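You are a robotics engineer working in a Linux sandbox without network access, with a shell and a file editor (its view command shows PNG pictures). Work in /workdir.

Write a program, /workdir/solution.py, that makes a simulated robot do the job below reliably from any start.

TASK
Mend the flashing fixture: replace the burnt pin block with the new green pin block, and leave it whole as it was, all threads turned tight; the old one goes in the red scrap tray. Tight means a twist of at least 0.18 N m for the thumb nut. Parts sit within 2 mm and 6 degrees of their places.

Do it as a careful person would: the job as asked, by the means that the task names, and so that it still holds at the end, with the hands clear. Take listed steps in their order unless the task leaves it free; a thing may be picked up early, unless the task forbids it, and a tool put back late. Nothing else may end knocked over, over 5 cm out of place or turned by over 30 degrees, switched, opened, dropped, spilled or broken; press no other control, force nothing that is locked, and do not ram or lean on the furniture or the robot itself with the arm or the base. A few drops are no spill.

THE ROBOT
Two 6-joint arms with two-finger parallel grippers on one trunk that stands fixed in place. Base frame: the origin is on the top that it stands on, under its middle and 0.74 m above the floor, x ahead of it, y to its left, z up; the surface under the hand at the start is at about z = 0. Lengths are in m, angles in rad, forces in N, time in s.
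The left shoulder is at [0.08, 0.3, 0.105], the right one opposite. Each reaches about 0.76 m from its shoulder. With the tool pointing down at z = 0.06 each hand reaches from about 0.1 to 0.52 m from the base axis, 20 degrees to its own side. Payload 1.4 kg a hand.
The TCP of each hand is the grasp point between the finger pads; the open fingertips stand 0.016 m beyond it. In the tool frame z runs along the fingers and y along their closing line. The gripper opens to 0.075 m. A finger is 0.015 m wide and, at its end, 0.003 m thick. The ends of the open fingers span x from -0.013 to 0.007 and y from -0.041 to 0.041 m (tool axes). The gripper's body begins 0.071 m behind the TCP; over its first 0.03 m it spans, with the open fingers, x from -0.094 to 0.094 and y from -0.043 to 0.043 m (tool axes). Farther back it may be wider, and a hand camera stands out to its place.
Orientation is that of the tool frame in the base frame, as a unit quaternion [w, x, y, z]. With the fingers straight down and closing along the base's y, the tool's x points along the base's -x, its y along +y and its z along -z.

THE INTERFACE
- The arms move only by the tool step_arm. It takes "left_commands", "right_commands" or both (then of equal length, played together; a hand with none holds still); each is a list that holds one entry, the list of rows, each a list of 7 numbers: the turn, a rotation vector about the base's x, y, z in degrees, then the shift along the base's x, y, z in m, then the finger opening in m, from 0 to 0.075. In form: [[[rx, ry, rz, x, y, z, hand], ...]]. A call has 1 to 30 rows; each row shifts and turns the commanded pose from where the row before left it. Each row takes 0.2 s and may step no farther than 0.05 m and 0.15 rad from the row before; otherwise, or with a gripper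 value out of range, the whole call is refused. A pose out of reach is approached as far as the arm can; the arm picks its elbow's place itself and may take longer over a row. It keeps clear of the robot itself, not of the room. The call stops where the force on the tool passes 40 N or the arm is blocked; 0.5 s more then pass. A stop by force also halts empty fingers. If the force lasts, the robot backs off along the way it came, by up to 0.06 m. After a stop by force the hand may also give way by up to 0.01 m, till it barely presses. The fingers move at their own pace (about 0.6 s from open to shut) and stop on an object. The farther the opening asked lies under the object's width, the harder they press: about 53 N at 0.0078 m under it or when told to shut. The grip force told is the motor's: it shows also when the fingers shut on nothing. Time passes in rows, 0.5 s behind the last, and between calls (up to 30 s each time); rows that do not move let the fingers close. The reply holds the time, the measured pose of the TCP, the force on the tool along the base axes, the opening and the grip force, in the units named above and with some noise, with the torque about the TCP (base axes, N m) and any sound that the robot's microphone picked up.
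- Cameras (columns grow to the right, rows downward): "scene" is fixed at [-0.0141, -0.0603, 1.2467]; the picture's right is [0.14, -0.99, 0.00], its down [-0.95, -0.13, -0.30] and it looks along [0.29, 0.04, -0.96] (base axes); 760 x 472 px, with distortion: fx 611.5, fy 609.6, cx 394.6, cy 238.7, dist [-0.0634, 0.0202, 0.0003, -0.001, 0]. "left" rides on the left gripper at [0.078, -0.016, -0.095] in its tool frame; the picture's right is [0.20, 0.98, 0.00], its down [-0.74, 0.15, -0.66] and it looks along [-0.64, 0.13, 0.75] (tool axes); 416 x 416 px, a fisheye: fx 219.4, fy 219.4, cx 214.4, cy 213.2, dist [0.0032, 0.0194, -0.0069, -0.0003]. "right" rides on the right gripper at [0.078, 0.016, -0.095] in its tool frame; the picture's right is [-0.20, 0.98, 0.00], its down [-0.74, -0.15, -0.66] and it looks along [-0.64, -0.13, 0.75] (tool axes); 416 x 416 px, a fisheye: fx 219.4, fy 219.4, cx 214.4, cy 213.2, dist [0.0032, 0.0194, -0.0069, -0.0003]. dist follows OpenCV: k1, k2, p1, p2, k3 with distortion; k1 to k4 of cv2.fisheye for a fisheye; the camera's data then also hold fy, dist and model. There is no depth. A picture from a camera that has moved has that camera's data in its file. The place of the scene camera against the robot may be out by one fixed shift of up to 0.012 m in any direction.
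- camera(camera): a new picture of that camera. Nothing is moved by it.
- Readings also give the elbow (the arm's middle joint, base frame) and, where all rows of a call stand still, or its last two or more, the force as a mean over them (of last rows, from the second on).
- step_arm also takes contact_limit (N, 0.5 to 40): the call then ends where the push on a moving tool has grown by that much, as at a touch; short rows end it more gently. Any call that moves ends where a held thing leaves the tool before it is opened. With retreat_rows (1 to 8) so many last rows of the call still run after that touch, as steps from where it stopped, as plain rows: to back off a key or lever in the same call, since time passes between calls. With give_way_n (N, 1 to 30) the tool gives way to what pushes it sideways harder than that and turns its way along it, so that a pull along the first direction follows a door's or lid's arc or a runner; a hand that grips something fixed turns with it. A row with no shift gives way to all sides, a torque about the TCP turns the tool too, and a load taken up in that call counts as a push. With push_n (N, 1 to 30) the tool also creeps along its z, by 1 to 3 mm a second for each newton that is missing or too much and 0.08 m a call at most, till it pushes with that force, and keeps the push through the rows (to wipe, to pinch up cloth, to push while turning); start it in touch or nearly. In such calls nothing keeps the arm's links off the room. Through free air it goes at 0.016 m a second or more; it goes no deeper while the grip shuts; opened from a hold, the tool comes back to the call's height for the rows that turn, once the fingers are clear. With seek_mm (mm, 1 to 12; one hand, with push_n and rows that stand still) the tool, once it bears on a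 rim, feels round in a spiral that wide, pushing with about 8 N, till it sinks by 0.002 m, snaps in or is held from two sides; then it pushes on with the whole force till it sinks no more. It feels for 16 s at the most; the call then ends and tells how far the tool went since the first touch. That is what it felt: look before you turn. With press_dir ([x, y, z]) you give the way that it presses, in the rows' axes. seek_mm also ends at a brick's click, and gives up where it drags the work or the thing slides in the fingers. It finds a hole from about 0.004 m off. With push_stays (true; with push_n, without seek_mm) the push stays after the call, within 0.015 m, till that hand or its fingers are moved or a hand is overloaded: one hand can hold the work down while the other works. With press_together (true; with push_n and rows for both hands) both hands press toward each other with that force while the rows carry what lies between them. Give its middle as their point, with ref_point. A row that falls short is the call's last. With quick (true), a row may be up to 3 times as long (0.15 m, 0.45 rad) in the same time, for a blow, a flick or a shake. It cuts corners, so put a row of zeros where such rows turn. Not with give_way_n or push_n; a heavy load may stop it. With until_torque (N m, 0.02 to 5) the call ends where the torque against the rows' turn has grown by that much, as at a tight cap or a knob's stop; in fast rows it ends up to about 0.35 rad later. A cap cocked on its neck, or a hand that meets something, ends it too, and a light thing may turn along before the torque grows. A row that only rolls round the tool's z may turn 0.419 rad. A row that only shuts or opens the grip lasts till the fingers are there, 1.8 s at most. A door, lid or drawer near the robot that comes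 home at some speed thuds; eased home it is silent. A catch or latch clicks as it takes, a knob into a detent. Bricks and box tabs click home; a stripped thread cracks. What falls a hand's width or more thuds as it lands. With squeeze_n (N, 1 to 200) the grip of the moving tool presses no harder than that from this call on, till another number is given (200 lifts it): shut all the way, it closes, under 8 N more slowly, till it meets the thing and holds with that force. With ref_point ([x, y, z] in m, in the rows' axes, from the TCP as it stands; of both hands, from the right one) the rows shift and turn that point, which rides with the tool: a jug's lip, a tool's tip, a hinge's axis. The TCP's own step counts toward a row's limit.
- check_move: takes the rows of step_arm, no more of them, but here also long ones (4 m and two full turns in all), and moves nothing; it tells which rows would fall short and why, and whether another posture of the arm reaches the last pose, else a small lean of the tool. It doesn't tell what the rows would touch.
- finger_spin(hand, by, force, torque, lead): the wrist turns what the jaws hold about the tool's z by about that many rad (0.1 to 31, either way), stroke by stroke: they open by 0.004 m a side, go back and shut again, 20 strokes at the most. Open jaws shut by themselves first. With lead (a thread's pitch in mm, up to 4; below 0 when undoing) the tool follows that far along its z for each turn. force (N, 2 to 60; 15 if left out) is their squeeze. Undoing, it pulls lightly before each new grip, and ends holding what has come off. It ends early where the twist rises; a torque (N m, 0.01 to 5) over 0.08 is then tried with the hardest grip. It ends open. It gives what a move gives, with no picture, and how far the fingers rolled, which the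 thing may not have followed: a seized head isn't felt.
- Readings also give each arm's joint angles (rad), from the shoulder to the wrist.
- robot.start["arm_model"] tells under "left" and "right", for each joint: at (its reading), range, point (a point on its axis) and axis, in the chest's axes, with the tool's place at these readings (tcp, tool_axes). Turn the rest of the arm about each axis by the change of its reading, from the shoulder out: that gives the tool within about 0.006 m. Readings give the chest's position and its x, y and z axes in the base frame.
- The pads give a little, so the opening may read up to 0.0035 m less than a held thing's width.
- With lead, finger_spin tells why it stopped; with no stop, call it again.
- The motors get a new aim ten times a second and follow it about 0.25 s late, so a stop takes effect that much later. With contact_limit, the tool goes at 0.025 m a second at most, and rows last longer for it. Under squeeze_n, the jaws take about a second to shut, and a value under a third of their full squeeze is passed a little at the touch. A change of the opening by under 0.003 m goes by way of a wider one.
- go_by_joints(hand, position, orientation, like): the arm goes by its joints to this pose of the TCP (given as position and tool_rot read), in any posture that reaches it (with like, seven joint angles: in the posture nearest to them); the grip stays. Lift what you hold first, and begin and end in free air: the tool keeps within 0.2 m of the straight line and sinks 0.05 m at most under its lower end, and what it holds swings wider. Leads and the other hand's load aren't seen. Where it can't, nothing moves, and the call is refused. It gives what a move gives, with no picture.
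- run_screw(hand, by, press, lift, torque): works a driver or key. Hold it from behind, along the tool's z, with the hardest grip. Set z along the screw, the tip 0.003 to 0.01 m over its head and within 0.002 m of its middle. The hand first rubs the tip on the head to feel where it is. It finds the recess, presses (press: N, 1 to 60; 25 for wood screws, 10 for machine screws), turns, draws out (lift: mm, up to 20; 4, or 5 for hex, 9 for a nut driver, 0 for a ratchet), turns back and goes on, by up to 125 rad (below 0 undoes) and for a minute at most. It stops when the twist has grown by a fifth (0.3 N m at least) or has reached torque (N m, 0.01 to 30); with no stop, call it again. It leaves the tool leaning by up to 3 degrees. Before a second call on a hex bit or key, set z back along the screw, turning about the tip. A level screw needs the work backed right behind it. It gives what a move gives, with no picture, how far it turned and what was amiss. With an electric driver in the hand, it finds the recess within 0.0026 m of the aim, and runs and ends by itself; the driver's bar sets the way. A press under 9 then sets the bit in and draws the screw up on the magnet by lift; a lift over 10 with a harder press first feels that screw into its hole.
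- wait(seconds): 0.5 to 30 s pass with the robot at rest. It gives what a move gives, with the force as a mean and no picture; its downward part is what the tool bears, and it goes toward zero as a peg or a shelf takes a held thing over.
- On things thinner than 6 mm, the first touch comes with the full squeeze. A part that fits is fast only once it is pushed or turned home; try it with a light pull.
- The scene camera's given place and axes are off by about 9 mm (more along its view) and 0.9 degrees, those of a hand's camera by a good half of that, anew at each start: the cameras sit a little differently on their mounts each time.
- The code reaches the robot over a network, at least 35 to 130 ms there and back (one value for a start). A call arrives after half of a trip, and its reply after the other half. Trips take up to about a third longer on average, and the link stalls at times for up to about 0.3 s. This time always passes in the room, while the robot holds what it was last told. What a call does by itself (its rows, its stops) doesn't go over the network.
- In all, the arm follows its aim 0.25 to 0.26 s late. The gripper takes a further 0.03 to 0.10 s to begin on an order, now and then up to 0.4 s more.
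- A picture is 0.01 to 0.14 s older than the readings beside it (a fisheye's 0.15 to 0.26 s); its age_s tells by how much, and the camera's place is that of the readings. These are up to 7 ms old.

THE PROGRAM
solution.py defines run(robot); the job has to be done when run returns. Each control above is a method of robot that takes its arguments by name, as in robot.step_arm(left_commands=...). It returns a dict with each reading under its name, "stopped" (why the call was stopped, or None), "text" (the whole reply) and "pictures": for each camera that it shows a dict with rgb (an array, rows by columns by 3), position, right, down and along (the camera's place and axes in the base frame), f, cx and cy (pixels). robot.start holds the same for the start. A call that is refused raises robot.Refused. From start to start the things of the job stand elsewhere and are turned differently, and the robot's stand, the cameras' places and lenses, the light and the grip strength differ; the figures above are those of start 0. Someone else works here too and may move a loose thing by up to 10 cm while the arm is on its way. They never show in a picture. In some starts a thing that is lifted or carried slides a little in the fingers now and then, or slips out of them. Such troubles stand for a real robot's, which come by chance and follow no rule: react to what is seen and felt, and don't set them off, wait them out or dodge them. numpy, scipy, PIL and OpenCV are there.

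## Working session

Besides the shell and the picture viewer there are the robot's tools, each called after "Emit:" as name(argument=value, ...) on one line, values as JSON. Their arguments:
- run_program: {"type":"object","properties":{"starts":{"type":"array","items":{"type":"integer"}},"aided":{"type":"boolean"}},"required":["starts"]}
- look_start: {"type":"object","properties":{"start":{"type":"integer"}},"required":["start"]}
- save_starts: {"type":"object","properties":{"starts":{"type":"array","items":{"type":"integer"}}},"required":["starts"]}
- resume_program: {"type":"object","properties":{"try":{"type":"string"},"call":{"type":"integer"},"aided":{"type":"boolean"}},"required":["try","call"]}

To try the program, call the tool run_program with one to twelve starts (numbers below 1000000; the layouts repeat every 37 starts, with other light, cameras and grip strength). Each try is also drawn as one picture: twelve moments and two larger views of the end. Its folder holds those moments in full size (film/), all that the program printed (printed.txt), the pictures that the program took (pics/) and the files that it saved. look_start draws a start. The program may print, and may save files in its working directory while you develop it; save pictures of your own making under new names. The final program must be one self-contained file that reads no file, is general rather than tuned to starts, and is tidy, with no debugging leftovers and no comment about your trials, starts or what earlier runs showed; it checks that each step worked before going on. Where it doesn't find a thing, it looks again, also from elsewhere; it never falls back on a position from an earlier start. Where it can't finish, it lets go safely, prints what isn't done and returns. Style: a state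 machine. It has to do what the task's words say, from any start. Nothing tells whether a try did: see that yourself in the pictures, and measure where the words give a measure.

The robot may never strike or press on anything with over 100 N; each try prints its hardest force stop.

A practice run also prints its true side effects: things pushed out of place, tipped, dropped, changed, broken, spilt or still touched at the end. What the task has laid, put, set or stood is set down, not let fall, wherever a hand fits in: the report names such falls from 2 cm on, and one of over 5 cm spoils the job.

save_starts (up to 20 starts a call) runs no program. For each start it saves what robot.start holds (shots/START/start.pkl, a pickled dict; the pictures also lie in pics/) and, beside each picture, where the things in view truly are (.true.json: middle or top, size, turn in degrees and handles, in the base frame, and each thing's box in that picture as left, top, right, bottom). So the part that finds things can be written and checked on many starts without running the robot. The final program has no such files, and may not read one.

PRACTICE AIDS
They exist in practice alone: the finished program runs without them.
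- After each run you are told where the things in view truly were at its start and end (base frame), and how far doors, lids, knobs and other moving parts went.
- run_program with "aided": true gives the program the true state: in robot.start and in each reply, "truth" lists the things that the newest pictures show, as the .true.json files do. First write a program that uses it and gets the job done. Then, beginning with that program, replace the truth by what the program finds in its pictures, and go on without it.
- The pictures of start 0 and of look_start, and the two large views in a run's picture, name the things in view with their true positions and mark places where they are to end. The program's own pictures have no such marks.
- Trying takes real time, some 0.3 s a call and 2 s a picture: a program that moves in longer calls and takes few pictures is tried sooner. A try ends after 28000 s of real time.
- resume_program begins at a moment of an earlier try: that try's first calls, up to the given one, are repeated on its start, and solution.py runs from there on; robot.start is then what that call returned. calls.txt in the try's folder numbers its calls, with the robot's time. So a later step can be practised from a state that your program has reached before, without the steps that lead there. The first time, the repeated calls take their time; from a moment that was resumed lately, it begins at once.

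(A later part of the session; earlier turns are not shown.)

```bash
cd /workdir && cat dev/src/d_arm.py dev/src/a_geometry.py
```

```text
# ---------------------------------------------------------------- arms

class Chain:
    """Kinematics of one arm, in the base frame."""

    def __init__(self, start, hand):
        model = start["arm_model"][hand]
        chest = pose(start["chest position"], squared_up(np.array(start["chest axes"]).T))
        used = norm(np.array(model["axis"])) > 0.5
        self.zero, self.limits = np.array(model["at"])[used], np.array(model["range"])[used]
        self.limits[2, 0] = 0.68  # with a straighter elbow the arm no longer follows its commands
        self.points = apply(chest, np.array(model["point"])[used])
        self.axes = unit(np.array(model["axis"])[used] @ chest[:3, :3].T)
        self.tool = chest @ pose(model["tcp"], squared_up(np.array(model["tool_axes"]).T))

    def forward(self, joints):
        """The tool's frame and its Jacobian."""
        frame, axes, points = np.eye(4), [], []
        for point, axis, turn in zip(self.points, self.axes, rot(self.axes * (joints - self.zero)[:, None])):
            axes.append(frame[:3, :3] @ axis)
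            points.append(apply(frame, point))
            frame = frame @ pose(point - turn @ point, turn)
        frame = frame @ self.tool
        return frame, np.vstack([np.cross(axes, frame[:3, 3] - np.array(points)).T, np.array(axes).T])

    def bearing(self, position):
        way = position[:2] - self.points[0, :2]
        return np.arctan2(way[1], way[0])

    def heading(self, tool):
        """The tool's turn about the vertical, counted so that the wrist never has to pass its stop."""
        bearing = self.bearing(tool[:3, 3])
        return bearing + wrap(yaw_of(tool[:3, :3] @ DOWN) - bearing)

    def between(self, start, goal, pace, turn):
        """Tool frames from start to goal, at most pace and turn apart."""
        ends = []
        for frame in (start, goal):
            yaw = self.heading(frame)
            ends.append(np.r_[frame[:3, 3], yaw, rotvec(frame[:3, :3] @ DOWN @ rot_z(-yaw))])
        way = ends[1] - ends[0]
        count = int(np.ceil(max(norm(way[:3]) / pace, (abs(way[3]) + norm(way[4:])) / turn, 1)))
        return [pose(x[:3], rot(x[4:]) @ rot_z(x[3]) @ DOWN) for x in np.linspace(*ends, count + 1)]

    def solve(self, tool):
        """Joint angles for this tool frame, and whether they reach it."""
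        joints, bearing = self.zero.copy(), self.bearing(tool[:3, 3])
        joints[0] = bearing * self.axes[0, 2]
        joints[5] = (self.heading(tool) - bearing) * self.axes[5, 2]
        for _ in range(25):
            frame, jacobian = self.forward(joints)
            error = gap(tool, frame)
            if np.abs(error).max() < 1e-4:
                return joints, True
            step = np.linalg.solve(jacobian.T @ jacobian + 1e-5 * np.eye(6), jacobian.T @ error)
            joints = joints + step * min(1, 0.4 / np.abs(step).max())
        return joints, False

    def slack(self, tool):
        """How far the joints stay from their stops; below zero if out of reach."""
        joints, reached = self.solve(tool)
        return min((joints - self.limits[:, 0]).min(), (self.limits[:, 1] - joints).min()) if reached else -1.0


def tool_at(position, yaw, lean=0.0):
    """A tool frame that points down, turned by yaw and leaning away from its camera by lean."""
    return pose(position, rot_z(yaw) @ rot([0, -lean, 0]) @ DOWN)


class Link:
    """The robot and its newest readings."""

    def __init__(self, robot):
        self.robot, self.reply = robot, robot.start

    def call(self, name, **arguments):
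        try:
            self.reply = getattr(self.robot, name)(**arguments)
        except self.robot.Refused as refusal:
            raise Trouble(f"{name} was refused: {refusal}")
        return self.reply

    def shot(self, camera):
        return self.robot.camera(camera=camera)["pictures"][camera]


class Arm:
    """One arm. It learns from its pictures how far the true tool lies from the readings."""

    # The error is that of six joint offsets, a fixed shift, and a part that changes as it moves.
    WANDER = spread(1.8, 1.8, 1.8, 0.5, 0.5, 0.5)
    PLAY = spread(0.6, 0.6, 0.6, 0.2, 0.2, 0.2)
    SPARE = 0.009  # the least that the fingers open beyond a thing's width

    def __init__(self, link, hand):
        start = link.robot.start
        self.link, self.hand = link, hand
        self.side = 1 if hand == "left" else -1
        self.chain = Chain(start, hand)
        self.home = self.aim = self.last_look = self.reading()
        self.opening = 0.075
        self.load = self.grip = None  # the part in the fingers, and how it was taken
        self.hold = self.first_hold = None  # its frame in the tool's, now and at first
        self.hold_seen = False
        self.mount = inv(self.reading()) @ Picture(start["pictures"][hand]).told
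        self.state = np.zeros(15)
        self.doubt = np.diag(np.r_[np.array([1, 0.7, 0.7, 2.5, 2.5, 2.5]) * DEG, 0.02, 0.02, 0.003, np.zeros(6)] ** 2)
        self.doubt[9:, 9:] = self.WANDER

    def read(self, name):
        return np.array(self.link.reply[f"{self.hand}_{name}"], float)

    def reading(self):
        return pose(self.read("position"), Rotation.from_quat(np.roll(self.read("tool_rot"), -1)).as_matrix())

    def error_map(self, reading):
        jacobian = self.chain.forward(self.chain.solve(reading)[0])[1]
        return np.hstack([jacobian, np.eye(6)[:, :3], np.eye(6)])

    def kept(self, reading):
        """How much of the error seen in the last picture still holds at this reading."""
        step = gap(reading, self.last_look)
        return np.exp(-norm(step[:3]) / 0.25 - norm(step[3:]) / 2.0)

    def error(self, reading):
        return self.error_map(reading) @ (self.state * np.repeat([1, self.kept(reading)], [9, 6]))

    def tool(self):
        """The best guess of where the tool truly is."""
        reading = self.reading()
        return moved(reading, self.error(reading))

    def reading_for(self, tool):
        reading = tool
        for _ in range(2):
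            reading = moved(tool, -self.error(reading))
        return reading

    def slack(self, tool):
        return self.chain.slack(self.reading_for(tool))

    def reachable(self, tool, margin=1.5 * DEG):
        """The tool frame, leaning outward as little as is needed to reach it; None if out of reach."""
        bearing = self.chain.bearing(tool[:3, 3])
        for lean in np.r_[0:8:1.5, 9:41:3] * DEG:
            leaning = moved(tool, np.array([0, 0, 0, np.sin(bearing), -np.cos(bearing), 0]) * lean)
            if self.slack(leaning) > margin:
                return leaning
        return None

    def clears_body(self, tool):
        """Whether the hand can come down to this frame without meeting the robot itself."""
        goal = raised(self.reading_for(tool), -0.003)
        frames = self.chain.between(self.aim, raised(goal, 0.1), 0.1, 0.4) + [goal]
        rows = self.rows([gap(after, before) for before, after in zip(frames, frames[1:])])
        return "robot's body" not in self.link.robot.check_move(**rows)["text"]

    def path(self, start, goal, turn=0.26):
        """Tool frames that it can reach, along the straight way from start to goal."""
        frames = [self.reachable(frame) for frame in self.chain.between(start, goal, 0.02, turn)]
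        if any(frame is None for frame in frames[1:]):
            raise Trouble(f"the way is out of the {self.hand} arm's reach")
        return [start] + frames[1:]

    # Looking

    def find_mount(self):
        """Measure where the camera sits, from the fingers in its picture; tells whether it could."""
        mount = fit_mount(Picture(self.link.shot(self.hand)), self.mount, float(self.read("opening")))
        if mount is not None:
            self.mount = mount
        return mount is not None

    def look(self):
        """A picture from the hand, with the camera's place as well as it is known."""
        reading, keep = self.reading(), self.kept(self.reading())
        fade = np.repeat([1, keep], [9, 6])
        self.state, self.doubt = self.state * fade, self.doubt * np.outer(fade, fade)
        self.doubt[9:, 9:] += (1 - keep ** 2) * self.WANDER + self.PLAY
        self.last_look = reading
        picture = Picture(self.link.shot(self.hand))
        picture.mask_hand(self.mount, float(self.read("opening")))
        picture.camera = self.tool() @ self.mount
        return picture

    def tool_doubt(self):
        errors = self.error_map(self.reading())
        return errors @ self.doubt @ errors.T

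    def take_bearings(self, picture, parts, others=(), least=0.55):
        """Correct the tool's place by parts whose places are known."""
        tool, prior = self.tool(), self.tool_doubt()

        def place(step):
            return inv(moved(tool, step) @ self.mount)

        def guess():
            reach, middle = np.clip(3.5 * np.sqrt(prior[0, 0] + prior[1, 1]), 0.008, 0.05), parts[0][1]
            _, seen = search(picture, middle, [(shape, inv(middle) @ at) for shape, at in parts], reach,
                             np.array([-3, 0, 3]) * DEG, others)
            return gap(middle @ inv(seen) @ tool, tool)

        fit = best_fit(picture, place, prior, parts, others, guess)
        fit.good = fit.quality >= least and fit.count >= 30
        if fit.good:
            gain = self.doubt @ self.error_map(self.reading()).T @ np.linalg.inv(prior)
            self.state = self.state + gain @ fit.step
            self.doubt = self.doubt - gain @ (prior - fit.covariance) @ gain.T
            picture.camera = self.tool() @ self.mount
        return fit

    def find_hold(self, picture):
        """Measure how the load sits in the fingers; tells whether it could.

        Depth shows poorly, so once the hold has been seen a change is put down to a slide along the fingers.
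        """
        def place(step):
            return inv(self.mount) @ moved(self.first_hold, step)

        prior = spread(0.7 if self.hold_seen else 1.5, 0.4, 3, 0.5, 2.5, self.load.twist)
        parts, last = [(self.load.shape, np.eye(4))], gap(self.hold, self.first_hold)
        fit = Fit(picture, place, prior, parts, step=last, reaches=(4, 3, 2, 2))
        if fit.quality < 0.8:
            slides = [np.array([x, 0, z, 0, pivot * DEG, 0]) for x in (-0.004, 0, 0.004)
                      for z in (0, 0.004) for pivot in (-8, 0, 8)]
            other = max((Fit(picture, place, 4 * prior, parts, step=last + slide) for slide in slides),
                        key=lambda f: f.quality)
            if other.quality > fit.quality + 0.1:
                fit = other
        if fit.quality < 0.6:
            return False
        self.hold = moved(self.first_hold, fit.step)
        if not self.hold_seen:
            self.first_hold, self.hold_seen = moved(self.first_hold, fit.step * np.eye(6)[0]), True
        return True

    def carried(self):
        """The load as a list of (shape, frame)."""
        return [(self.load.shape, self.tool() @ self.hold)] if self.load else []

    def present_grip(self):
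        return self.grip._replace(tool=inv(self.hold))

    # Moving

    def call(self, name, **arguments):
        reply = self.link.call(name, **arguments)
        if self.load and self.read("opening") < self.grip.width - 0.006:
            self.load.frame, self.load, self.aim = self.tool() @ self.hold, None, self.reading()
            raise Trouble("it slipped out of the fingers")
        return reply

    def rows(self, steps):
        return {f"{self.hand}_commands": [[[*map(float, step[3:] / DEG), *map(float, step[:3]), float(self.opening)]
                                           for step in steps]]}

    def play(self, steps, **options):
        """Run rows, given as steps; returns why they ended early, or None."""
        for first in range(0, len(steps), 30):
            reply = self.call("step_arm", **self.rows(steps[first:first + 30]), **options)
            if reply["stopped"] or "out of reach" in reply["text"]:
                self.aim = self.reading()
                return reply["stopped"] or "out of reach"
            for step in steps[first:first + 30]:
                self.aim = moved(self.aim, step)
        return None

    def steps(self, readings, pace):
        frames = [frame for a, b in zip([self.aim] + readings, readings)
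                  for frame in self.chain.between(a, b, pace, min(0.13, 8 * pace))[1:]]
        return [gap(after, before) for before, after in zip([self.aim] + frames, frames)]

    def try_move(self, *tools, pace=0.025, **options):
        """Go through these true tool frames; returns why it ended early, or None."""
        return self.play(self.steps([self.reading_for(tool) for tool in tools], pace) + [np.zeros(6)], **options)

    def move(self, *tools, **options):
        why = self.try_move(*tools, **options)
        if why:
            raise Trouble(f"the {self.hand} arm did not get through: {why}")

    def roll(self, start, end, **options):
        """Wait for the fingers to get to their opening, then turn briskly on the spot."""
        readings = [self.reading_for(frame) for frame in self.path(start, end, 0.35)[1:]]
        steps = [gap(after, before) for before, after in zip([self.aim] + readings, readings)]
        why = self.play([np.zeros(6), *steps, np.zeros(6)], quick=True, **options)
        if why:
            raise Trouble(f"the {self.hand} wrist did not get round: {why}")

    def trim(self):
        """Count the next move from where the tool has come to rest, so that its sag is made up for."""
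        self.aim = self.reading()

    def settle(self, tool, within=0.0007):
        """Work the tool onto this frame against the joints' friction.

        It always arrives from above: only then does it keep its line when it goes on down.
        """
        goal = self.reading_for(tool)
        if norm(gap(goal, self.aim)[:3]) > 0.003:
            self.move(tool, pace=0.004)
        for gain in (1, 0.6, 0.6, 0.6):
            error = gap(goal, self.reading())
            if norm(error[:3] * [1, 1, 0.6]) < within and norm(error[3:5]) < DEG and abs(error[5]) < 0.5 * DEG:
                break
            if norm(error[:3]) > 0.012:
                raise Trouble(f"the {self.hand} hand is held off its place")
            self.aim = moved(goal, -gain * error)
            self.move(*self.path(tool, raised(tool, 0.007))[1:], tool, pace=0.003)
        self.aim = goal

    def lower(self, tool, expected, most=13):
        """Go down towards this frame till the tool bears on something; tells whether it does.

        Friction can pass for a touch, so one above the expected height must take a push of most.
        """
        limit, goal = 4, self.reading_for(tool)
        for _ in range(12):
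            before = self.tool()[2, 3]
            why = self.try_move(tool, pace=0.002, contact_limit=limit)
            if why == "out of reach":
                raise Trouble(f"the {self.hand} arm cannot reach down there")
            if not why:
                return False
            self.aim = raised(goal, self.aim[2, 3] - goal[2, 3])
            if before - self.tool()[2, 3] < 0.0007:
                if before < expected or limit >= most:
                    break
                limit += 3
        return True

    def jiggle(self, tool):
        """Ease off and come down again, swaying about this frame's line so that the load finds its opening."""
        start, frames = raised(tool, self.tool()[2, 3] + 0.003 - tool[2, 3]), []
        for k in range(28):
            sway, way = 0.0022 * np.sin(k * np.pi / 3), 0.26 * k
            frames.append(moved(start, np.array([sway * np.cos(way), sway * np.sin(way), -0.0002 * k,
                                                 0, 0, np.sin(0.7 * k) * DEG])))
        self.move(*frames, raised(start, -0.0056))

    def draw(self, tool):
        """Pull the load up to this frame; tells whether it came."""
        for _ in range(6):
            before = self.tool()[2, 3]
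            why = self.try_move(*self.path(self.tool(), tool)[1:], pace=0.004, contact_limit=14)
            if not why or self.tool()[2, 3] - before < 0.001:
                break
        return tool[2, 3] - self.tool()[2, 3] < 0.008

    def sink_to(self, z):
        """The tool frame straight under the present one, at this height."""
        tool = self.tool()
        return raised(tool, z - tool[2, 3])

    def open(self, opening):
        self.load, self.opening = None, min(opening, 0.075)
        self.play([np.zeros(6)] * 3)

    def let_go(self):
        """Open the fingers wide enough to be clear of whatever is between them."""
        self.open(self.opening or max(float(self.read("opening")) + self.SPARE, 0.035))

    def loosen(self):
        """Work the fingers: that frees the joints, and the hand sinks to where it will be when they shut."""
        for change in (-0.008, 0.008):
            self.open(self.opening + change)

    def shut(self, squeeze):
        """Shut the fingers; returns the opening at which they stop."""
        self.opening = 0.0
        self.play([np.zeros(6)] * 6, squeeze_n=squeeze)
        return float(self.read("opening"))

    def take(self, part, grip, hold):
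        self.load, self.grip, self.hold, self.first_hold, self.hold_seen = part, grip, hold, hold, False

    def release(self):
        """Take the push off the load, and let go of it."""
        self.play([np.r_[0.0012 * UP, 0, 0, 0]])
        self.open(self.grip.width + self.SPARE)

from collections import Counter, namedtuple
from contextlib import suppress

import cv2
import numpy as np
from scipy.ndimage import gaussian_filter1d
from scipy.spatial.transform import Rotation

# ---------------------------------------------------------------- geometry

DOWN = np.diag([-1.0, 1.0, -1.0])  # tool pointing down, closing along y
UP = np.array([0.0, 0.0, 1.0])
DEG = np.pi / 180


class Trouble(Exception):
    """A step did not come out as it should."""


def rot(vector):
    return Rotation.from_rotvec(vector).as_matrix()


def rotvec(matrix):
    return Rotation.from_matrix(matrix).as_rotvec()


def rot_z(angle):
    return rot(UP * angle)


def pose(position=(0, 0, 0), turn=None):
    result = np.eye(4)
    result[:3, 3] = position
    if turn is not None:
        result[:3, :3] = turn
    return result


def flat_pose(x, y, z=0.0, yaw=0.0):
    return pose((x, y, z), rot_z(yaw))


def inv(frame):
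    return pose(-frame[:3, :3].T @ frame[:3, 3], frame[:3, :3].T)


def apply(frame, points):
    return np.asarray(points) @ frame[:3, :3].T + frame[:3, 3]


def moved(frame, step):
    """The frame shifted by step[:3] and turned about its own origin by step[3:]."""
    return pose(frame[:3, 3] + step[:3], rot(step[3:]) @ frame[:3, :3])


def raised(frame, height):
    return pose(UP * height) @ frame


def gap(goal, frame):
    """The step that takes frame to goal."""
    return np.r_[goal[:3, 3] - frame[:3, 3], rotvec(goal[:3, :3] @ frame[:3, :3].T)]


def yaw_of(frame):
    return np.arctan2(frame[1, 0] - frame[0, 1], frame[0, 0] + frame[1, 1])


def tilt_of(frame):
    return np.arccos(np.clip(frame[2, 2], -1, 1))


def levelled(frame, z):
    return flat_pose(frame[0, 3], frame[1, 3], z, yaw_of(frame))


def wrap(angle, period=2 * np.pi):
    return (angle + period / 2) % period - period / 2


def norm(vectors):
    return np.linalg.norm(vectors, axis=-1)


def unit(vectors):
    return vectors / (norm(vectors)[..., None] + 1e-12)


def squared_up(matrix):
    u, _, vt = np.linalg.svd(matrix)
    return u @ vt


def spread(*sigmas):
    """Covariance of a step, from three shifts in mm and three turns in degrees."""
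    return np.diag((np.array(sigmas) * np.repeat([1e-3, DEG], 3)) ** 2)
```

```bash
cd /workdir && cat dev/src/b_shapes.py dev/src/c_pictures.py
```

```text
# ---------------------------------------------------------------- shapes

class Box:
    """An upright box in a part's frame. Its edges are looked for only if it has a hue."""

    def __init__(self, hue, half, z0, z1, at=(0, 0), bevel=0.0, spacing=0.002):
        self.hue, self.bevel = hue, bevel
        self.lo = np.array([at[0] - half[0], at[1] - half[1], z0])
        self.hi = np.array([at[0] + half[0], at[1] + half[1], z1])
        axes, rows = np.eye(3), []
        for k in range(3):
            i, j = (k + 1) % 3, (k + 2) % 3
            count = max(2, round((self.hi[k] - self.lo[k]) / spacing))
            for si, sj in ((-1, -1), (-1, 1), (1, -1), (1, 1)):
                corner = np.where(axes[i] * si + axes[j] * sj > 0, self.hi, self.lo)
                for t in np.arange(1, count) / count:
                    point = corner + axes[k] * t * (self.hi[k] - self.lo[k])
                    rows.append((point, axes[k], axes[i] * si, axes[j] * sj))
        self.samples = [np.array(column) for column in zip(*rows)]

    def edges(self, eye):
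        return facing_edges(eye, *self.samples, self.bevel)

    def hides(self, eye, points, grow):
        way = points - eye
        way[np.abs(way) < 1e-9] = 1e-9
        a, b = (self.lo - grow - eye) / way, (self.hi + grow - eye) / way
        enter, leave = np.minimum(a, b).max(1), np.maximum(a, b).min(1)
        return (enter < leave) & (enter < 1) & (leave > 0)

    def distance(self, points):
        return norm(np.maximum(np.maximum(self.lo - points, points - self.hi), 0))


class Tub(Box):
    """A box that is open at the top."""

    def __init__(self, hue, half, height, wall):
        super().__init__(hue, (half, half), 0, height, bevel=wall)
        self.walls = [Box(None, np.roll((wall / 2, half), k), 0, height, np.roll((side * (half - wall / 2), 0), k))
                      for k in (0, 1) for side in (-1, 1)]

    def hides(self, eye, points, grow):
        return np.any([wall.hides(eye, points, grow) for wall in self.walls], axis=0)

    def distance(self, points):
        return np.min([wall.distance(points) for wall in self.walls], axis=0)


class Cylinder:
    """An upright cylinder in a part's frame."""

    def __init__(self, hue, radius, z0, z1, at=(0, 0)):
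        self.hue, self.radius, self.z0, self.z1 = hue, radius, z0, z1
        self.at = np.array([at[0], at[1], 0.0])
        out = circle(max(12, int(2 * np.pi * radius / 0.0015)))
        ring, ups = self.at + out * radius, np.tile(UP, (len(out), 1))
        out = np.vstack([out, out])
        self.samples = [np.vstack([ring + UP * z1, ring + UP * z0]), np.cross(UP, out), out,
                        np.vstack([ups, -ups])]

    def edges(self, eye):
        found = [facing_edges(eye, *self.samples, 0.0)]
        side = (eye - self.at)[:2]
        heights = np.arange(self.z0 + 0.001, self.z1 - 0.0005, 0.002)
        if norm(side) > 2 * self.radius:
            for sign in (-1, 1):
                angle = np.arctan2(side[1], side[0]) + sign * np.arccos(self.radius / norm(side))
                out = np.tile([np.cos(angle), np.sin(angle), 0], (len(heights), 1))
                found.append((self.at + out * self.radius + np.outer(heights, UP),
                              np.tile(UP, (len(heights), 1)), out, np.ones(len(heights), bool)))
        return [np.concatenate(column) for column in zip(*found)]

    def hides(self, eye, points, grow):
        way, eye = points - eye, eye - self.at
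        way[np.abs(way) < 1e-9] = 1e-9
        a, b = (self.z0 - grow - eye[2]) / way[:, 2], (self.z1 + grow - eye[2]) / way[:, 2]
        enter, leave = np.maximum(np.minimum(a, b), 0), np.minimum(np.maximum(a, b), 1)
        nearest = np.clip(-(way[:, :2] @ eye[:2]) / (way[:, :2] ** 2).sum(1), enter, leave)
        return (enter < leave) & (norm(eye[:2] + nearest[:, None] * way[:, :2]) < self.radius + grow)

    def distance(self, points):
        return np.hypot(np.maximum(norm((points - self.at)[:, :2]) - self.radius, 0),
                        np.maximum(np.maximum(self.z0 - points[:, 2], points[:, 2] - self.z1), 0))


class Turned:
    """A solid that lies at some frame within the part's."""

    def __init__(self, solid, frame):
        self.solid, self.frame, self.back, self.hue = solid, frame, inv(frame), solid.hue
        self.samples = [apply(frame, solid.samples[0])]

    def edges(self, eye):
        points, along, out, rim = self.solid.edges(apply(self.back, eye))
        return apply(self.frame, points), along @ self.back[:3, :3], out @ self.back[:3, :3], rim

    def hides(self, eye, points, grow):
        return self.solid.hides(apply(self.back, eye), apply(self.back, points), grow)

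    def distance(self, points):
        return self.solid.distance(apply(self.back, points))


def circle(count):
    angles = np.linspace(0, 2 * np.pi, count, endpoint=False)
    return np.column_stack([np.cos(angles), np.sin(angles), np.zeros(count)])


def facing_edges(eye, points, along, face_a, face_b, bevel):
    """Edge points that face the eye: place, direction, outward normal, whether on the outline."""
    view = unit(eye - points)
    a, b = (view * face_a).sum(1), (view * face_b).sum(1)
    out = unit(np.cross(along, view))
    out *= np.sign((out * (face_a + face_b)).sum(1))[:, None]
    rim = (a > 0) != (b > 0)
    keep = rim | ((a > 0.15) & (b > 0.15))
    points = points + bevel * (np.where(rim[:, None], out, unit(face_a + face_b)) - face_a - face_b)
    return points[keep], along[keep], out[keep], rim[keep]


# Each shape is a list of solids around its own foot, the one that is easiest to spot first.
# The fixture's long side runs along y.
STUD_Y, STUD_SHOULDER, STUD_TOP = 0.056, 0.057, 0.071
BASE = [Box("blue", (0.045, 0.08), 0, 0.018, bevel=0.0015), Box(None, (0.012, 0.102), 0, 0.004),
        Box("not blue", (0.0248, 0.0248), 0.018, 0.022),
        *(Cylinder(hue, radius, z0, z1, (0, y)) for y in (-STUD_Y, STUD_Y) for hue, radius, z0, z1 in
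          ((None, 0.008, 0.018, 0.03), ("not blue", 0.008, 0.0339, 0.034), (None, 0.003, 0.034, STUD_TOP)))]
PLATE = [Box("tan", (0.025, 0.072), 0, 0.006)]
BRIDGE = [Box("red", (0.011, 0.07), 0.0093, 0.019, bevel=0.0005),
          *(Box(None, (0.01, 0.003), 0, 0.008, (0, y)) for y in (-0.066, 0.066))]
NUT, NUT_COLLAR = [Cylinder("brass", 0.0128, 0.004, 0.014)], Cylinder("brass", 0.0065, 0, 0.003)
BOARD_DISC = 0.0028
BOARD = [Box("tape", (0.0075, 0.0033), 0.003, 0.008, (0.0012, 0.0105), spacing=0.001),
         Cylinder("white", 0.0175, 0.0027, BOARD_DISC),
         Box(None, (0.0075, 0.0102), 0.003, 0.008, (0.001, -0.003)), Cylinder(None, 0.0045, 0.003, 0.007, (-0.0105, 0))]
NEW_BLOCK = [Box("green", (0.021, 0.021), 0, 0.015)]
OLD_BLOCK = [Box("brown", (0.021, 0.021), 0, 0.015)]
TRAY = [Tub("red", 0.055, 0.028, 0.003)]
POSTS = np.array([[0.02, 0.0], [0.08, 0.3], [0.08, -0.3]])  # the scene camera's pole and the shoulders

# A finger in the tool frame: z, x of its far edge, its thickness. The near edge is straight.
FINGER = np.array([[0.016, -0.0057, 0.0026], [0.0, -0.0202, 0.0055], [-0.012, -0.0312, 0.0077],
                   [-0.025, -0.0429, 0.0132], [-0.05, -0.0655, 0.0237], [-0.06, -0.074, 0.026]])
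FINGER_NEAR = 0.0057
FINGER_TIP = 0.016
FINGER_REACH = 0.017  # from the TCP to where the fingertips touch


def finger_edges(z, opening, side):
    """Points at heights z on a finger's outer, near and far edge."""
    far, thick = (np.interp(-z, -FINGER[:, 0], FINGER[:, k]) for k in (1, 2))
    slope = np.clip(0.002 - z, 0, None) * 0.062
    near = np.full(len(z), FINGER_NEAR)
    return [np.column_stack([x, side * (opening / 2 + y), z])
            for x, y in ((near, thick), (near, slope), (far, slope))]


def hand_points(opening):
    """Points in the tool frame that enclose the fingers, the gripper's body and its camera."""
    heights = np.arange(FINGER_REACH, -0.06, -0.004)
    points = []
    for side in (-1, 1):
        outer, near, _ = finger_edges(heights, opening, side)
        back = np.interp(heights, (-0.044, FINGER_REACH), (-0.094, -0.008))
        for edge in (outer, near):
            points += [edge + np.outer(share * (back - FINGER_NEAR), (1, 0, 0)) for share in (0, 0.5, 1)]
        points.append([[x, side * y, z] for x, y, z in ((-0.094, 0.05, -0.071), (0.01, 0.05, -0.071),
                                                        (0.1, 0.03, -0.075), (0.1, 0.03, -0.11))])
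    return np.vstack(points)


def shape_points(shape):
    return np.vstack([solid.samples[0][::2] for solid in shape])


def clearance(points, parts):
    """The least distance between the points and the parts, given as (shape, frame)."""
    return min((solid.distance(apply(inv(frame), points)).min(initial=1)
                for shape, frame in parts for solid in shape), default=1)


# ---------------------------------------------------------------- pictures

# Hue angle, its tolerance and the least saturation, in white-balanced log colour.
HUES = {"blue": (140, 45, 0.12), "tan": (-75, 35, 0.2), "brass": (-70, 35, 0.2),
        "tape": (-78, 30, 0.4), "brown": (-60, 40, 0.15), "red": (-5, 35, 0.35), "green": (-150, 35, 0.3)}
CELL = 0.002
BENCH_CELLS = np.stack(np.meshgrid(np.arange(0.06, 0.56, CELL), np.arange(-0.44, 0.44, CELL), [0.0],
                                   indexing="ij"), -1)[:, :, 0]


class Picture:
    """One picture with its lens, balanced on the grey of the bench mat."""

    def __init__(self, shot):
        self.rgb = np.asarray(shot["rgb"])
        self.size = np.array(self.rgb.shape[1::-1])
        self.focal = np.array([shot["f"], shot.get("fy", shot["f"])])
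        self.centre = np.array([shot["cx"], shot["cy"]])
        self.dist = np.array(shot.get("dist", np.zeros(5)), float)
        self.fisheye = shot.get("model") == "fisheye"
        self.told = pose(shot["position"],
                         squared_up(np.column_stack([shot["right"], shot["down"], shot["along"]])))
        self.camera = self.told
        self.pixels = np.stack(np.meshgrid(*map(np.arange, self.size)), -1)
        self.clear = ((self.pixels > 1) & (self.pixels < self.size - 2)).all(-1)
        if self.fisheye:
            self.clear &= norm(self.pixels - self.centre) < 1.04 * self.focal[0]
        self.image = self.rgb.astype(np.float32) / self.mat_colour().astype(np.float32)
        logs = np.log(cv2.GaussianBlur(self.image, (0, 0), 0.7) + 0.06)
        self.chroma = logs[..., [0, 2]] - logs[..., 1:2]
        self.maps = {}
        self.carried = []  # the load in the fingers, as (shape, frame)
        self.oriented = False  # whether the camera's place was checked on the fixture

    def mat_colour(self):
        pixels = self.pixels[::4, ::4][self.clear[::4, ::4]]
        spots = self.on_plane(pixels, 0.0)
        colours = cv2.blur(self.rgb, (3, 3))[pixels[:, 1], pixels[:, 0]] + 1.0
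        keep = ((spots[:, 0] > 0) & (spots[:, 0] < 0.43) & (np.abs(spots[:, 1]) < 0.45)
                & (colours.min(1) > 45) & (colours.max(1) < 245))
        colours = colours[keep] if keep.sum() > 50 else colours
        chroma = np.log(colours[:, [0, 2]] / colours[:, 1:2])
        mode = np.median(chroma, 0)
        for width in (0.2, 0.1, 0.05):
            weights = np.exp(-0.5 * (norm(chroma - mode) / width) ** 2) + 1e-9
            mode = np.average(chroma, 0, weights)
        return np.average(colours[:, 1], 0, weights) * np.exp([mode[0], 0, mode[1]])

    def project(self, points):
        """Pixels of points given in the camera's frame."""
        x, y, z, k = points[..., 0], points[..., 1], points[..., 2], self.dist
        if self.fisheye:
            radius = np.hypot(x, y) + 1e-12
            angle = np.minimum(np.arctan2(radius, z), 1.5)
            q = angle * angle
            gain = angle * (1 + q * (k[0] + q * (k[1] + q * (k[2] + q * k[3])))) / radius
            return np.stack([x * gain, y * gain], -1) * self.focal + self.centre
        x, y = x / z, y / z
        q = x * x + y * y
        gain = 1 + q * (k[0] + q * (k[1] + q * k[4]))
        return np.stack([x * gain + 2 * k[2] * x * y + k[3] * (q + 2 * x * x),
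                         y * gain + 2 * k[3] * x * y + k[2] * (q + 2 * y * y)], -1) * self.focal + self.centre

    def where(self, points):
        """Pixels of points given on the bench."""
        return self.project(apply(inv(self.camera), points))

    def on_plane(self, pixels, z):
        """Where the rays through these pixels meet the level plane at height z."""
        aim = goal = (pixels - self.centre) / self.focal
        for _ in range(6):
            angle = norm(aim)[..., None]
            rays = np.concatenate([unit(aim) * np.sin(angle), np.cos(angle)] if self.fisheye
                                  else [aim, np.ones_like(angle)], -1)
            aim = aim + goal - (self.project(rays) - self.centre) / self.focal
        rays = rays @ self.camera[:3, :3].T
        return self.camera[:3, 3] + rays * (z - self.camera[2, 3]) / np.minimum(rays[..., 2:], -1e-3)

    def mask_hand(self, mount, opening):
        """Leave out the pixels that the hand covers."""
        covered = np.zeros(self.clear.shape, np.uint8)
        for side in (-1, 1):
            pixels = self.project(apply(inv(mount), finger_edges(FINGER[:, 0], opening, side)))
            for k in range(len(FINGER) - 1):
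                corners = np.round(pixels[:, k:k + 2].reshape(-1, 2)).astype(np.int32)
                cv2.fillConvexPoly(covered, cv2.convexHull(corners), 1)
        body = [[FINGER_NEAR, y, -0.058] for y in np.linspace(-0.2, 0.2, 21)]
        line = self.project(apply(inv(mount), body))
        line = np.vstack([line, [[2000, 2000], [-2000, 2000]]])
        cv2.fillPoly(covered, [np.round(line).astype(np.int32)], 1)
        self.clear &= cv2.dilate(covered, np.ones((3, 3))) == 0

    def hue(self, name):
        """How surely each pixel has this colour, from 0 to 1."""
        if name not in self.maps:
            if name == "white":
                least = self.image.min(2)
                sure = (np.clip((least / (cv2.GaussianBlur(least, (0, 0), 15) + 0.02) - 1.05) / 0.25, 0, 1)
                        * np.clip(2 - norm(self.chroma) / 0.15, 0, 1))
            elif name == "not blue":
                sure = 1 - self.hue("blue")
            else:
                middle, tolerance, least = HUES[name]
                off = np.abs(wrap(np.arctan2(self.chroma[..., 1], self.chroma[..., 0]) / DEG - middle, 360))
                sure = np.clip((tolerance - off) / 15 + 0.5, 0, 1) * np.clip(norm(self.chroma) / least - 0.5, 0, 1)
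            if name == "brass":  # deeper in colour than wood, or else glinting
                sure *= np.clip(np.maximum((norm(self.chroma) - 0.52) / 0.16, (self.image[..., 1] - 1.6) / 0.3), 0, 1)
                sure = np.maximum(sure, np.clip((self.rgb[..., :2].min(-1) - 225.0) / 20, 0, 1))
            self.maps[name] = sure.astype(np.float32)
        return self.maps[name]

    def sees(self, pixels):
        index = np.clip(np.round(pixels), 0, self.size - 1).astype(int)
        return self.clear[index[..., 1], index[..., 0]]


def sample(image, pixels):
    pixels = np.clip(pixels, -1, 5000).astype(np.float32)
    return cv2.remap(image, pixels[..., 0], pixels[..., 1], cv2.INTER_LINEAR, borderMode=cv2.BORDER_REPLICATE)


def hidden(eye, points, parts, skip=None):
    """Which points lie behind one of the parts, given as (shape, frame)."""
    result = np.zeros(len(points), bool)
    for shape, frame in parts:
        back = inv(frame)
        for solid in shape:
            if solid is not skip:
                result |= solid.hides(apply(back, eye), apply(back, points), 0.0008)
    return result


def outline(eye, parts, others=()):
    """Edge points of the parts that can be seen from eye, with their colours."""
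    found = []
    for index, (shape, frame) in enumerate(parts):
        rest = list(parts[:index]) + list(parts[index + 1:]) + list(others)
        for solid in shape:
            if solid.hue:
                points, along, out, rim = solid.edges(apply(inv(frame), eye))
                points = apply(frame, points)
                ahead = points + unit(eye - points) * 0.003
                keep = ~(hidden(eye, ahead, rest) | hidden(eye, ahead, [(shape, frame)], solid))
                found.append((points[keep], along[keep] @ frame[:3, :3].T, out[keep] @ frame[:3, :3].T,
                              rim[keep], np.full(keep.sum(), solid.hue)))
    return [np.concatenate(column) for column in zip(*found)]


def across(picture, frame, points, along, out):
    """Pixels of edge points, and their outward normals in the picture."""
    pixels = picture.project(apply(frame, points))
    tangent = picture.project(apply(frame, points + along * 1e-4)) - pixels
    normals = unit(tangent[:, ::-1] * [-1, 1])
    outward = picture.project(apply(frame, points + out * 1e-4)) - pixels
    return pixels, normals * np.where((normals * outward).sum(1) < 0, -1, 1)[:, None]


def best_peaks(offsets, slope, merit, reach):
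    """The best peak of each profile of slopes, to a fraction of a pixel, and its score."""
    middle = slope[:, 6:-6]
    score = merit * (middle >= slope[:, 5:-7]) * (middle > slope[:, 7:-5]) * (middle > 0.02)
    score = score * np.minimum(middle / 0.15, 1) * np.exp(-0.5 * (offsets[6:-6] / reach) ** 2)
    rows, best = np.arange(len(score)), score.argmax(1)
    a, b, c = (slope[rows, best + k] for k in (5, 6, 7))
    fraction = np.clip(0.25 * (a - c) / np.minimum(a - 2 * b + c, -1e-9), -0.5, 0.5)
    return offsets[best + 6] + fraction, score[rows, best]


def find_edges(picture, pixels, normals, rim, hues, reach):
    """How far along its normal each edge really lies, and how well it shows."""
    offsets = np.arange(-reach - 3, reach + 3.01, 0.5)
    lines = pixels[:, None] + offsets[:, None] * normals[:, None]
    change = gaussian_filter1d(sample(picture.image, lines), 1.2, axis=1, order=1) * 2
    light = change.mean(2)
    slope = np.sqrt(light ** 2 + 3 * ((change - light[..., None]) ** 2).mean(2))
    own = np.zeros(slope.shape)
    for hue in set(hues):
        own[hues == hue] = sample(picture.hue(hue), lines[hues == hue])
    inside, outside = (own[:, 2:-10] + own[:, 3:-9]) / 2, (own[:, 10:-2] + own[:, 9:-3]) / 2
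    merit = (0.1 + inside) * np.where(rim[:, None], 1.15 - outside, 0.5 * (0.15 + outside))
    return best_peaks(offsets, slope, merit * picture.sees(lines[:, 2:-10]) * picture.sees(lines[:, 10:-2]), reach)


def adjust(picture, place, step, prior, points, normals, goal, score, reach):
    """Robust least squares on the step that brings the points onto their edges."""
    def errors(x):
        return (picture.project(apply(place(x), points)) * normals).sum(1) - goal

    error = errors(step)
    slopes = np.column_stack([(errors(step + 1e-5 * axis) - error) / 1e-5 for axis in np.eye(6)])
    stiffness = np.linalg.inv(prior)
    for width in reach * np.array([1, 0.6, 0.4, 0.3, 0.25, 0.25]):
        weights = np.minimum(3 * score, 1) / (1 + (error / width) ** 2) ** 2 / (0.5 * reach ** 2)
        information = slopes.T @ (slopes * weights[:, None]) + stiffness
        step = step - np.linalg.solve(information, slopes.T @ (weights * error) + stiffness @ step)
        error = errors(step)
    return step, np.linalg.inv(information), (np.abs(error) < 1) & (score > 0.05)


class Fit:
    """The step, within the prior, that lays the parts' edges on those of the picture.

    place(step) is the parts' frame in the camera's. quality is the share of the outline in
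    view that was met, count the number of its points.
    """

    def __init__(self, picture, place, prior, parts, others=(), step=None, reaches=(6, 4, 3, 2, 2)):
        self.step = np.zeros(6) if step is None else step
        self.covariance, self.quality, self.count = prior, 0.0, 0
        for reach in reaches:
            frame = place(self.step)
            points, along, out, rim, hues = outline(inv(frame)[:3, 3], parts, others)
            pixels, normals = across(picture, frame, points, along, out)
            keep = (picture.sees(pixels + 2 * normals) & picture.sees(pixels - 2 * normals) & (rim | (reach <= 3)))
            points, pixels, normals, rim, hues = (x[keep] for x in (points, pixels, normals, rim, hues))
            if rim.sum() < 10:
                self.quality, self.count = 0.0, 0
                return
            shift, score = find_edges(picture, pixels, normals, rim, hues, reach)
            self.step, self.covariance, met = adjust(picture, place, self.step, prior, points, normals,
                                                     (pixels * normals).sum(1) + shift, score, reach)
            self.quality, self.count = met[rim].mean(), int(rim.sum())
        self.pixels, self.met = picture.project(apply(place(self.step), points)), met


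def best_fit(picture, place, prior, parts, others, guess):
    """The fit from the expected place or, if that is poor, the best of several; guess() gives a step."""
    fit = Fit(picture, place, prior, parts, others)
    if fit.quality < 0.8:
        fit = max(fit, Fit(picture, place, prior, parts, others, guess()), key=lambda f: f.quality)
    if 0.3 < fit.quality < 0.88:
        nudges = 0.002 * np.vstack([np.eye(6)[:2], -np.eye(6)[:2]])
        fit = max(fit, *(Fit(picture, place, prior, parts, others, fit.step + nudge, (2, 2, 2)) for nudge in nudges),
                  key=lambda f: f.quality)
    return fit


def search(picture, frame, parts, reach, yaws, others=(), grain=0.002):
    """The place near frame, on its level, where the parts' colours fit best: score and frame."""
    ticks = np.arange(-reach, reach + 1e-6, grain)
    shifts = np.array([[x, y, 0] for x in ticks for y in ticks])
    eye, best = picture.camera[:3, 3], (-1.0, frame)
    for yaw in yaws:
        turned = moved(frame, np.r_[0, 0, 0, UP * yaw])
        points, _, out, rim, hues = outline(eye, [(shape, turned @ at) for shape, at in parts], others)
        total, count = np.zeros(len(shifts)), np.zeros(len(shifts))
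        for hue in set(hues[rim]):
            pick = np.flatnonzero(rim & (hues == hue))[::max(1, rim.sum() // 60)]
            inner, outer = (picture.where(points[pick] + side * 1.2 * grain * out[pick] + shifts[:, None])
                            for side in (-1, 1))
            seen = picture.sees(inner) & picture.sees(outer)
            total += (seen * (sample(picture.hue(hue), inner) - sample(picture.hue(hue), outer))).sum(1)
            count += (0.25 + 0.75 * seen).sum(1)
        scores = total / np.maximum(count, 1)
        if scores.max() > best[0]:
            best = (scores.max(), pose(shifts[scores.argmax()]) @ turned)
    return best


def blobs(picture, hue, z, least, most, others=()):
    """Middles of the patches of this colour over the bench whose area (m²) lies in the range."""
    cells = BENCH_CELLS + UP * z
    pixels = picture.where(cells)
    patch = (sample(picture.hue(hue), pixels) > 0.5) & picture.sees(pixels)
    patch[patch] = ~hidden(picture.camera[:3, 3], cells[patch], others)
    patch = cv2.morphologyEx(patch.astype(np.uint8), cv2.MORPH_OPEN, np.ones((2, 2)))
    _, _, stats, middles = cv2.connectedComponentsWithStats(patch)
    return [cells[0, 0] + CELL * np.array([middles[k, 1], middles[k, 0], 0])
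            for k in np.argsort(-stats[:, 4]) if k and least < stats[k, 4] * CELL ** 2 < most]


def covered_cells(parts):
    """Which cells of the bench lie under the parts, given as (shape, frame)."""
    covered = np.zeros(BENCH_CELLS.shape[:2], np.uint8)
    for shape, frame in parts:
        corners = (apply(frame, shape_points(shape)) - BENCH_CELLS[0, 0])[:, 1::-1] / CELL
        cv2.fillConvexPoly(covered, cv2.convexHull(np.round(corners).astype(np.int32)), 1)
    return covered


def bare_cells(picture, others):
    """Which cells of the bench the picture shows, and which of them are bare mat."""
    eye, pixels = picture.camera[:3, 3], picture.where(BENCH_CELLS)
    seen = picture.sees(pixels) & (norm(BENCH_CELLS - eye) < 1.8 * eye[2])
    seen[seen] = ~hidden(eye, BENCH_CELLS[seen], others)
    grey = cv2.GaussianBlur(picture.image.mean(2), (0, 0), 0.7)
    thin = cv2.dilate(cv2.morphologyEx(grey, cv2.MORPH_TOPHAT, np.ones((7, 7))) / (grey + 0.1), np.ones((3, 3)))
    light = sample(grey, pixels)
    around = cv2.medianBlur(np.clip(light * 100, 0, 255).astype(np.uint8), 21) / 100
    return seen, ((norm(sample(picture.chroma, pixels)) < 0.16) & (sample(thin, pixels) < 0.12) & (light > 0.3)
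                  & (light < 1.35 * around) & (light > 0.6 * around))


def coloured_cells(picture, others):
    """Which cells of the bench show a patch of colour, well away from the parts."""
    seen = cv2.erode(bare_cells(picture, others)[0].astype(np.uint8), np.ones((7, 7)))
    coloured = norm(sample(picture.chroma, picture.where(BENCH_CELLS))) > 0.25
    return cv2.morphologyEx(seen * coloured, cv2.MORPH_OPEN, np.ones((3, 3))) > 0


def fit_mount(picture, mount, opening):
    """The camera's true place in the tool frame, from the fingers' outline; None if unclear."""
    def place(x):
        return inv(mount) @ moved(np.eye(4), x)

    heights = np.arange(0.015, -0.04, -0.002)
    points, along, out = [], [], []
    for side in (-1, 1):
        edges, beyond = finger_edges(heights, opening, side), finger_edges(heights + 1e-4, opening, side)
        for k, sign in ((0, 1), (2, -1)):
            points += list(edges[k])
            along += list(unit(beyond[k] - edges[k]))
            out += [[0, side * sign, 0]] * len(heights)
        points += [[FINGER_NEAR, side * (opening / 2 + 0.0012), FINGER_TIP]] * 4
        along += [[0, 1, 0]] * 4
        out += [[0, 0, 1]] * 4
    points, along, out = np.array(points), np.array(along), np.array(out)
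    grey, step = picture.image.mean(2), np.zeros(6)
    for reach in (30, 20, 12, 8, 5, 3, 2, 2):
        pixels, normals = across(picture, place(step), points, along, out)
        offsets = np.arange(-reach - 3, reach + 3.01, 0.5)
        lines = sample(grey, pixels[:, None] + offsets[:, None] * normals[:, None])
        slope = gaussian_filter1d(lines, 1.2, axis=1, order=1) * 2
        shift, score = best_peaks(offsets, slope, np.clip((0.8 - lines[:, 1:-11]) / 0.3, 0, 1), reach)
        step, _, met = adjust(picture, place, step, spread(6, 6, 6, 0.3, 0.3, 0.3), points, normals,
                              (pixels * normals).sum(1) + shift, score, reach)
    return inv(place(step)) if met.mean() > 0.7 else None
```

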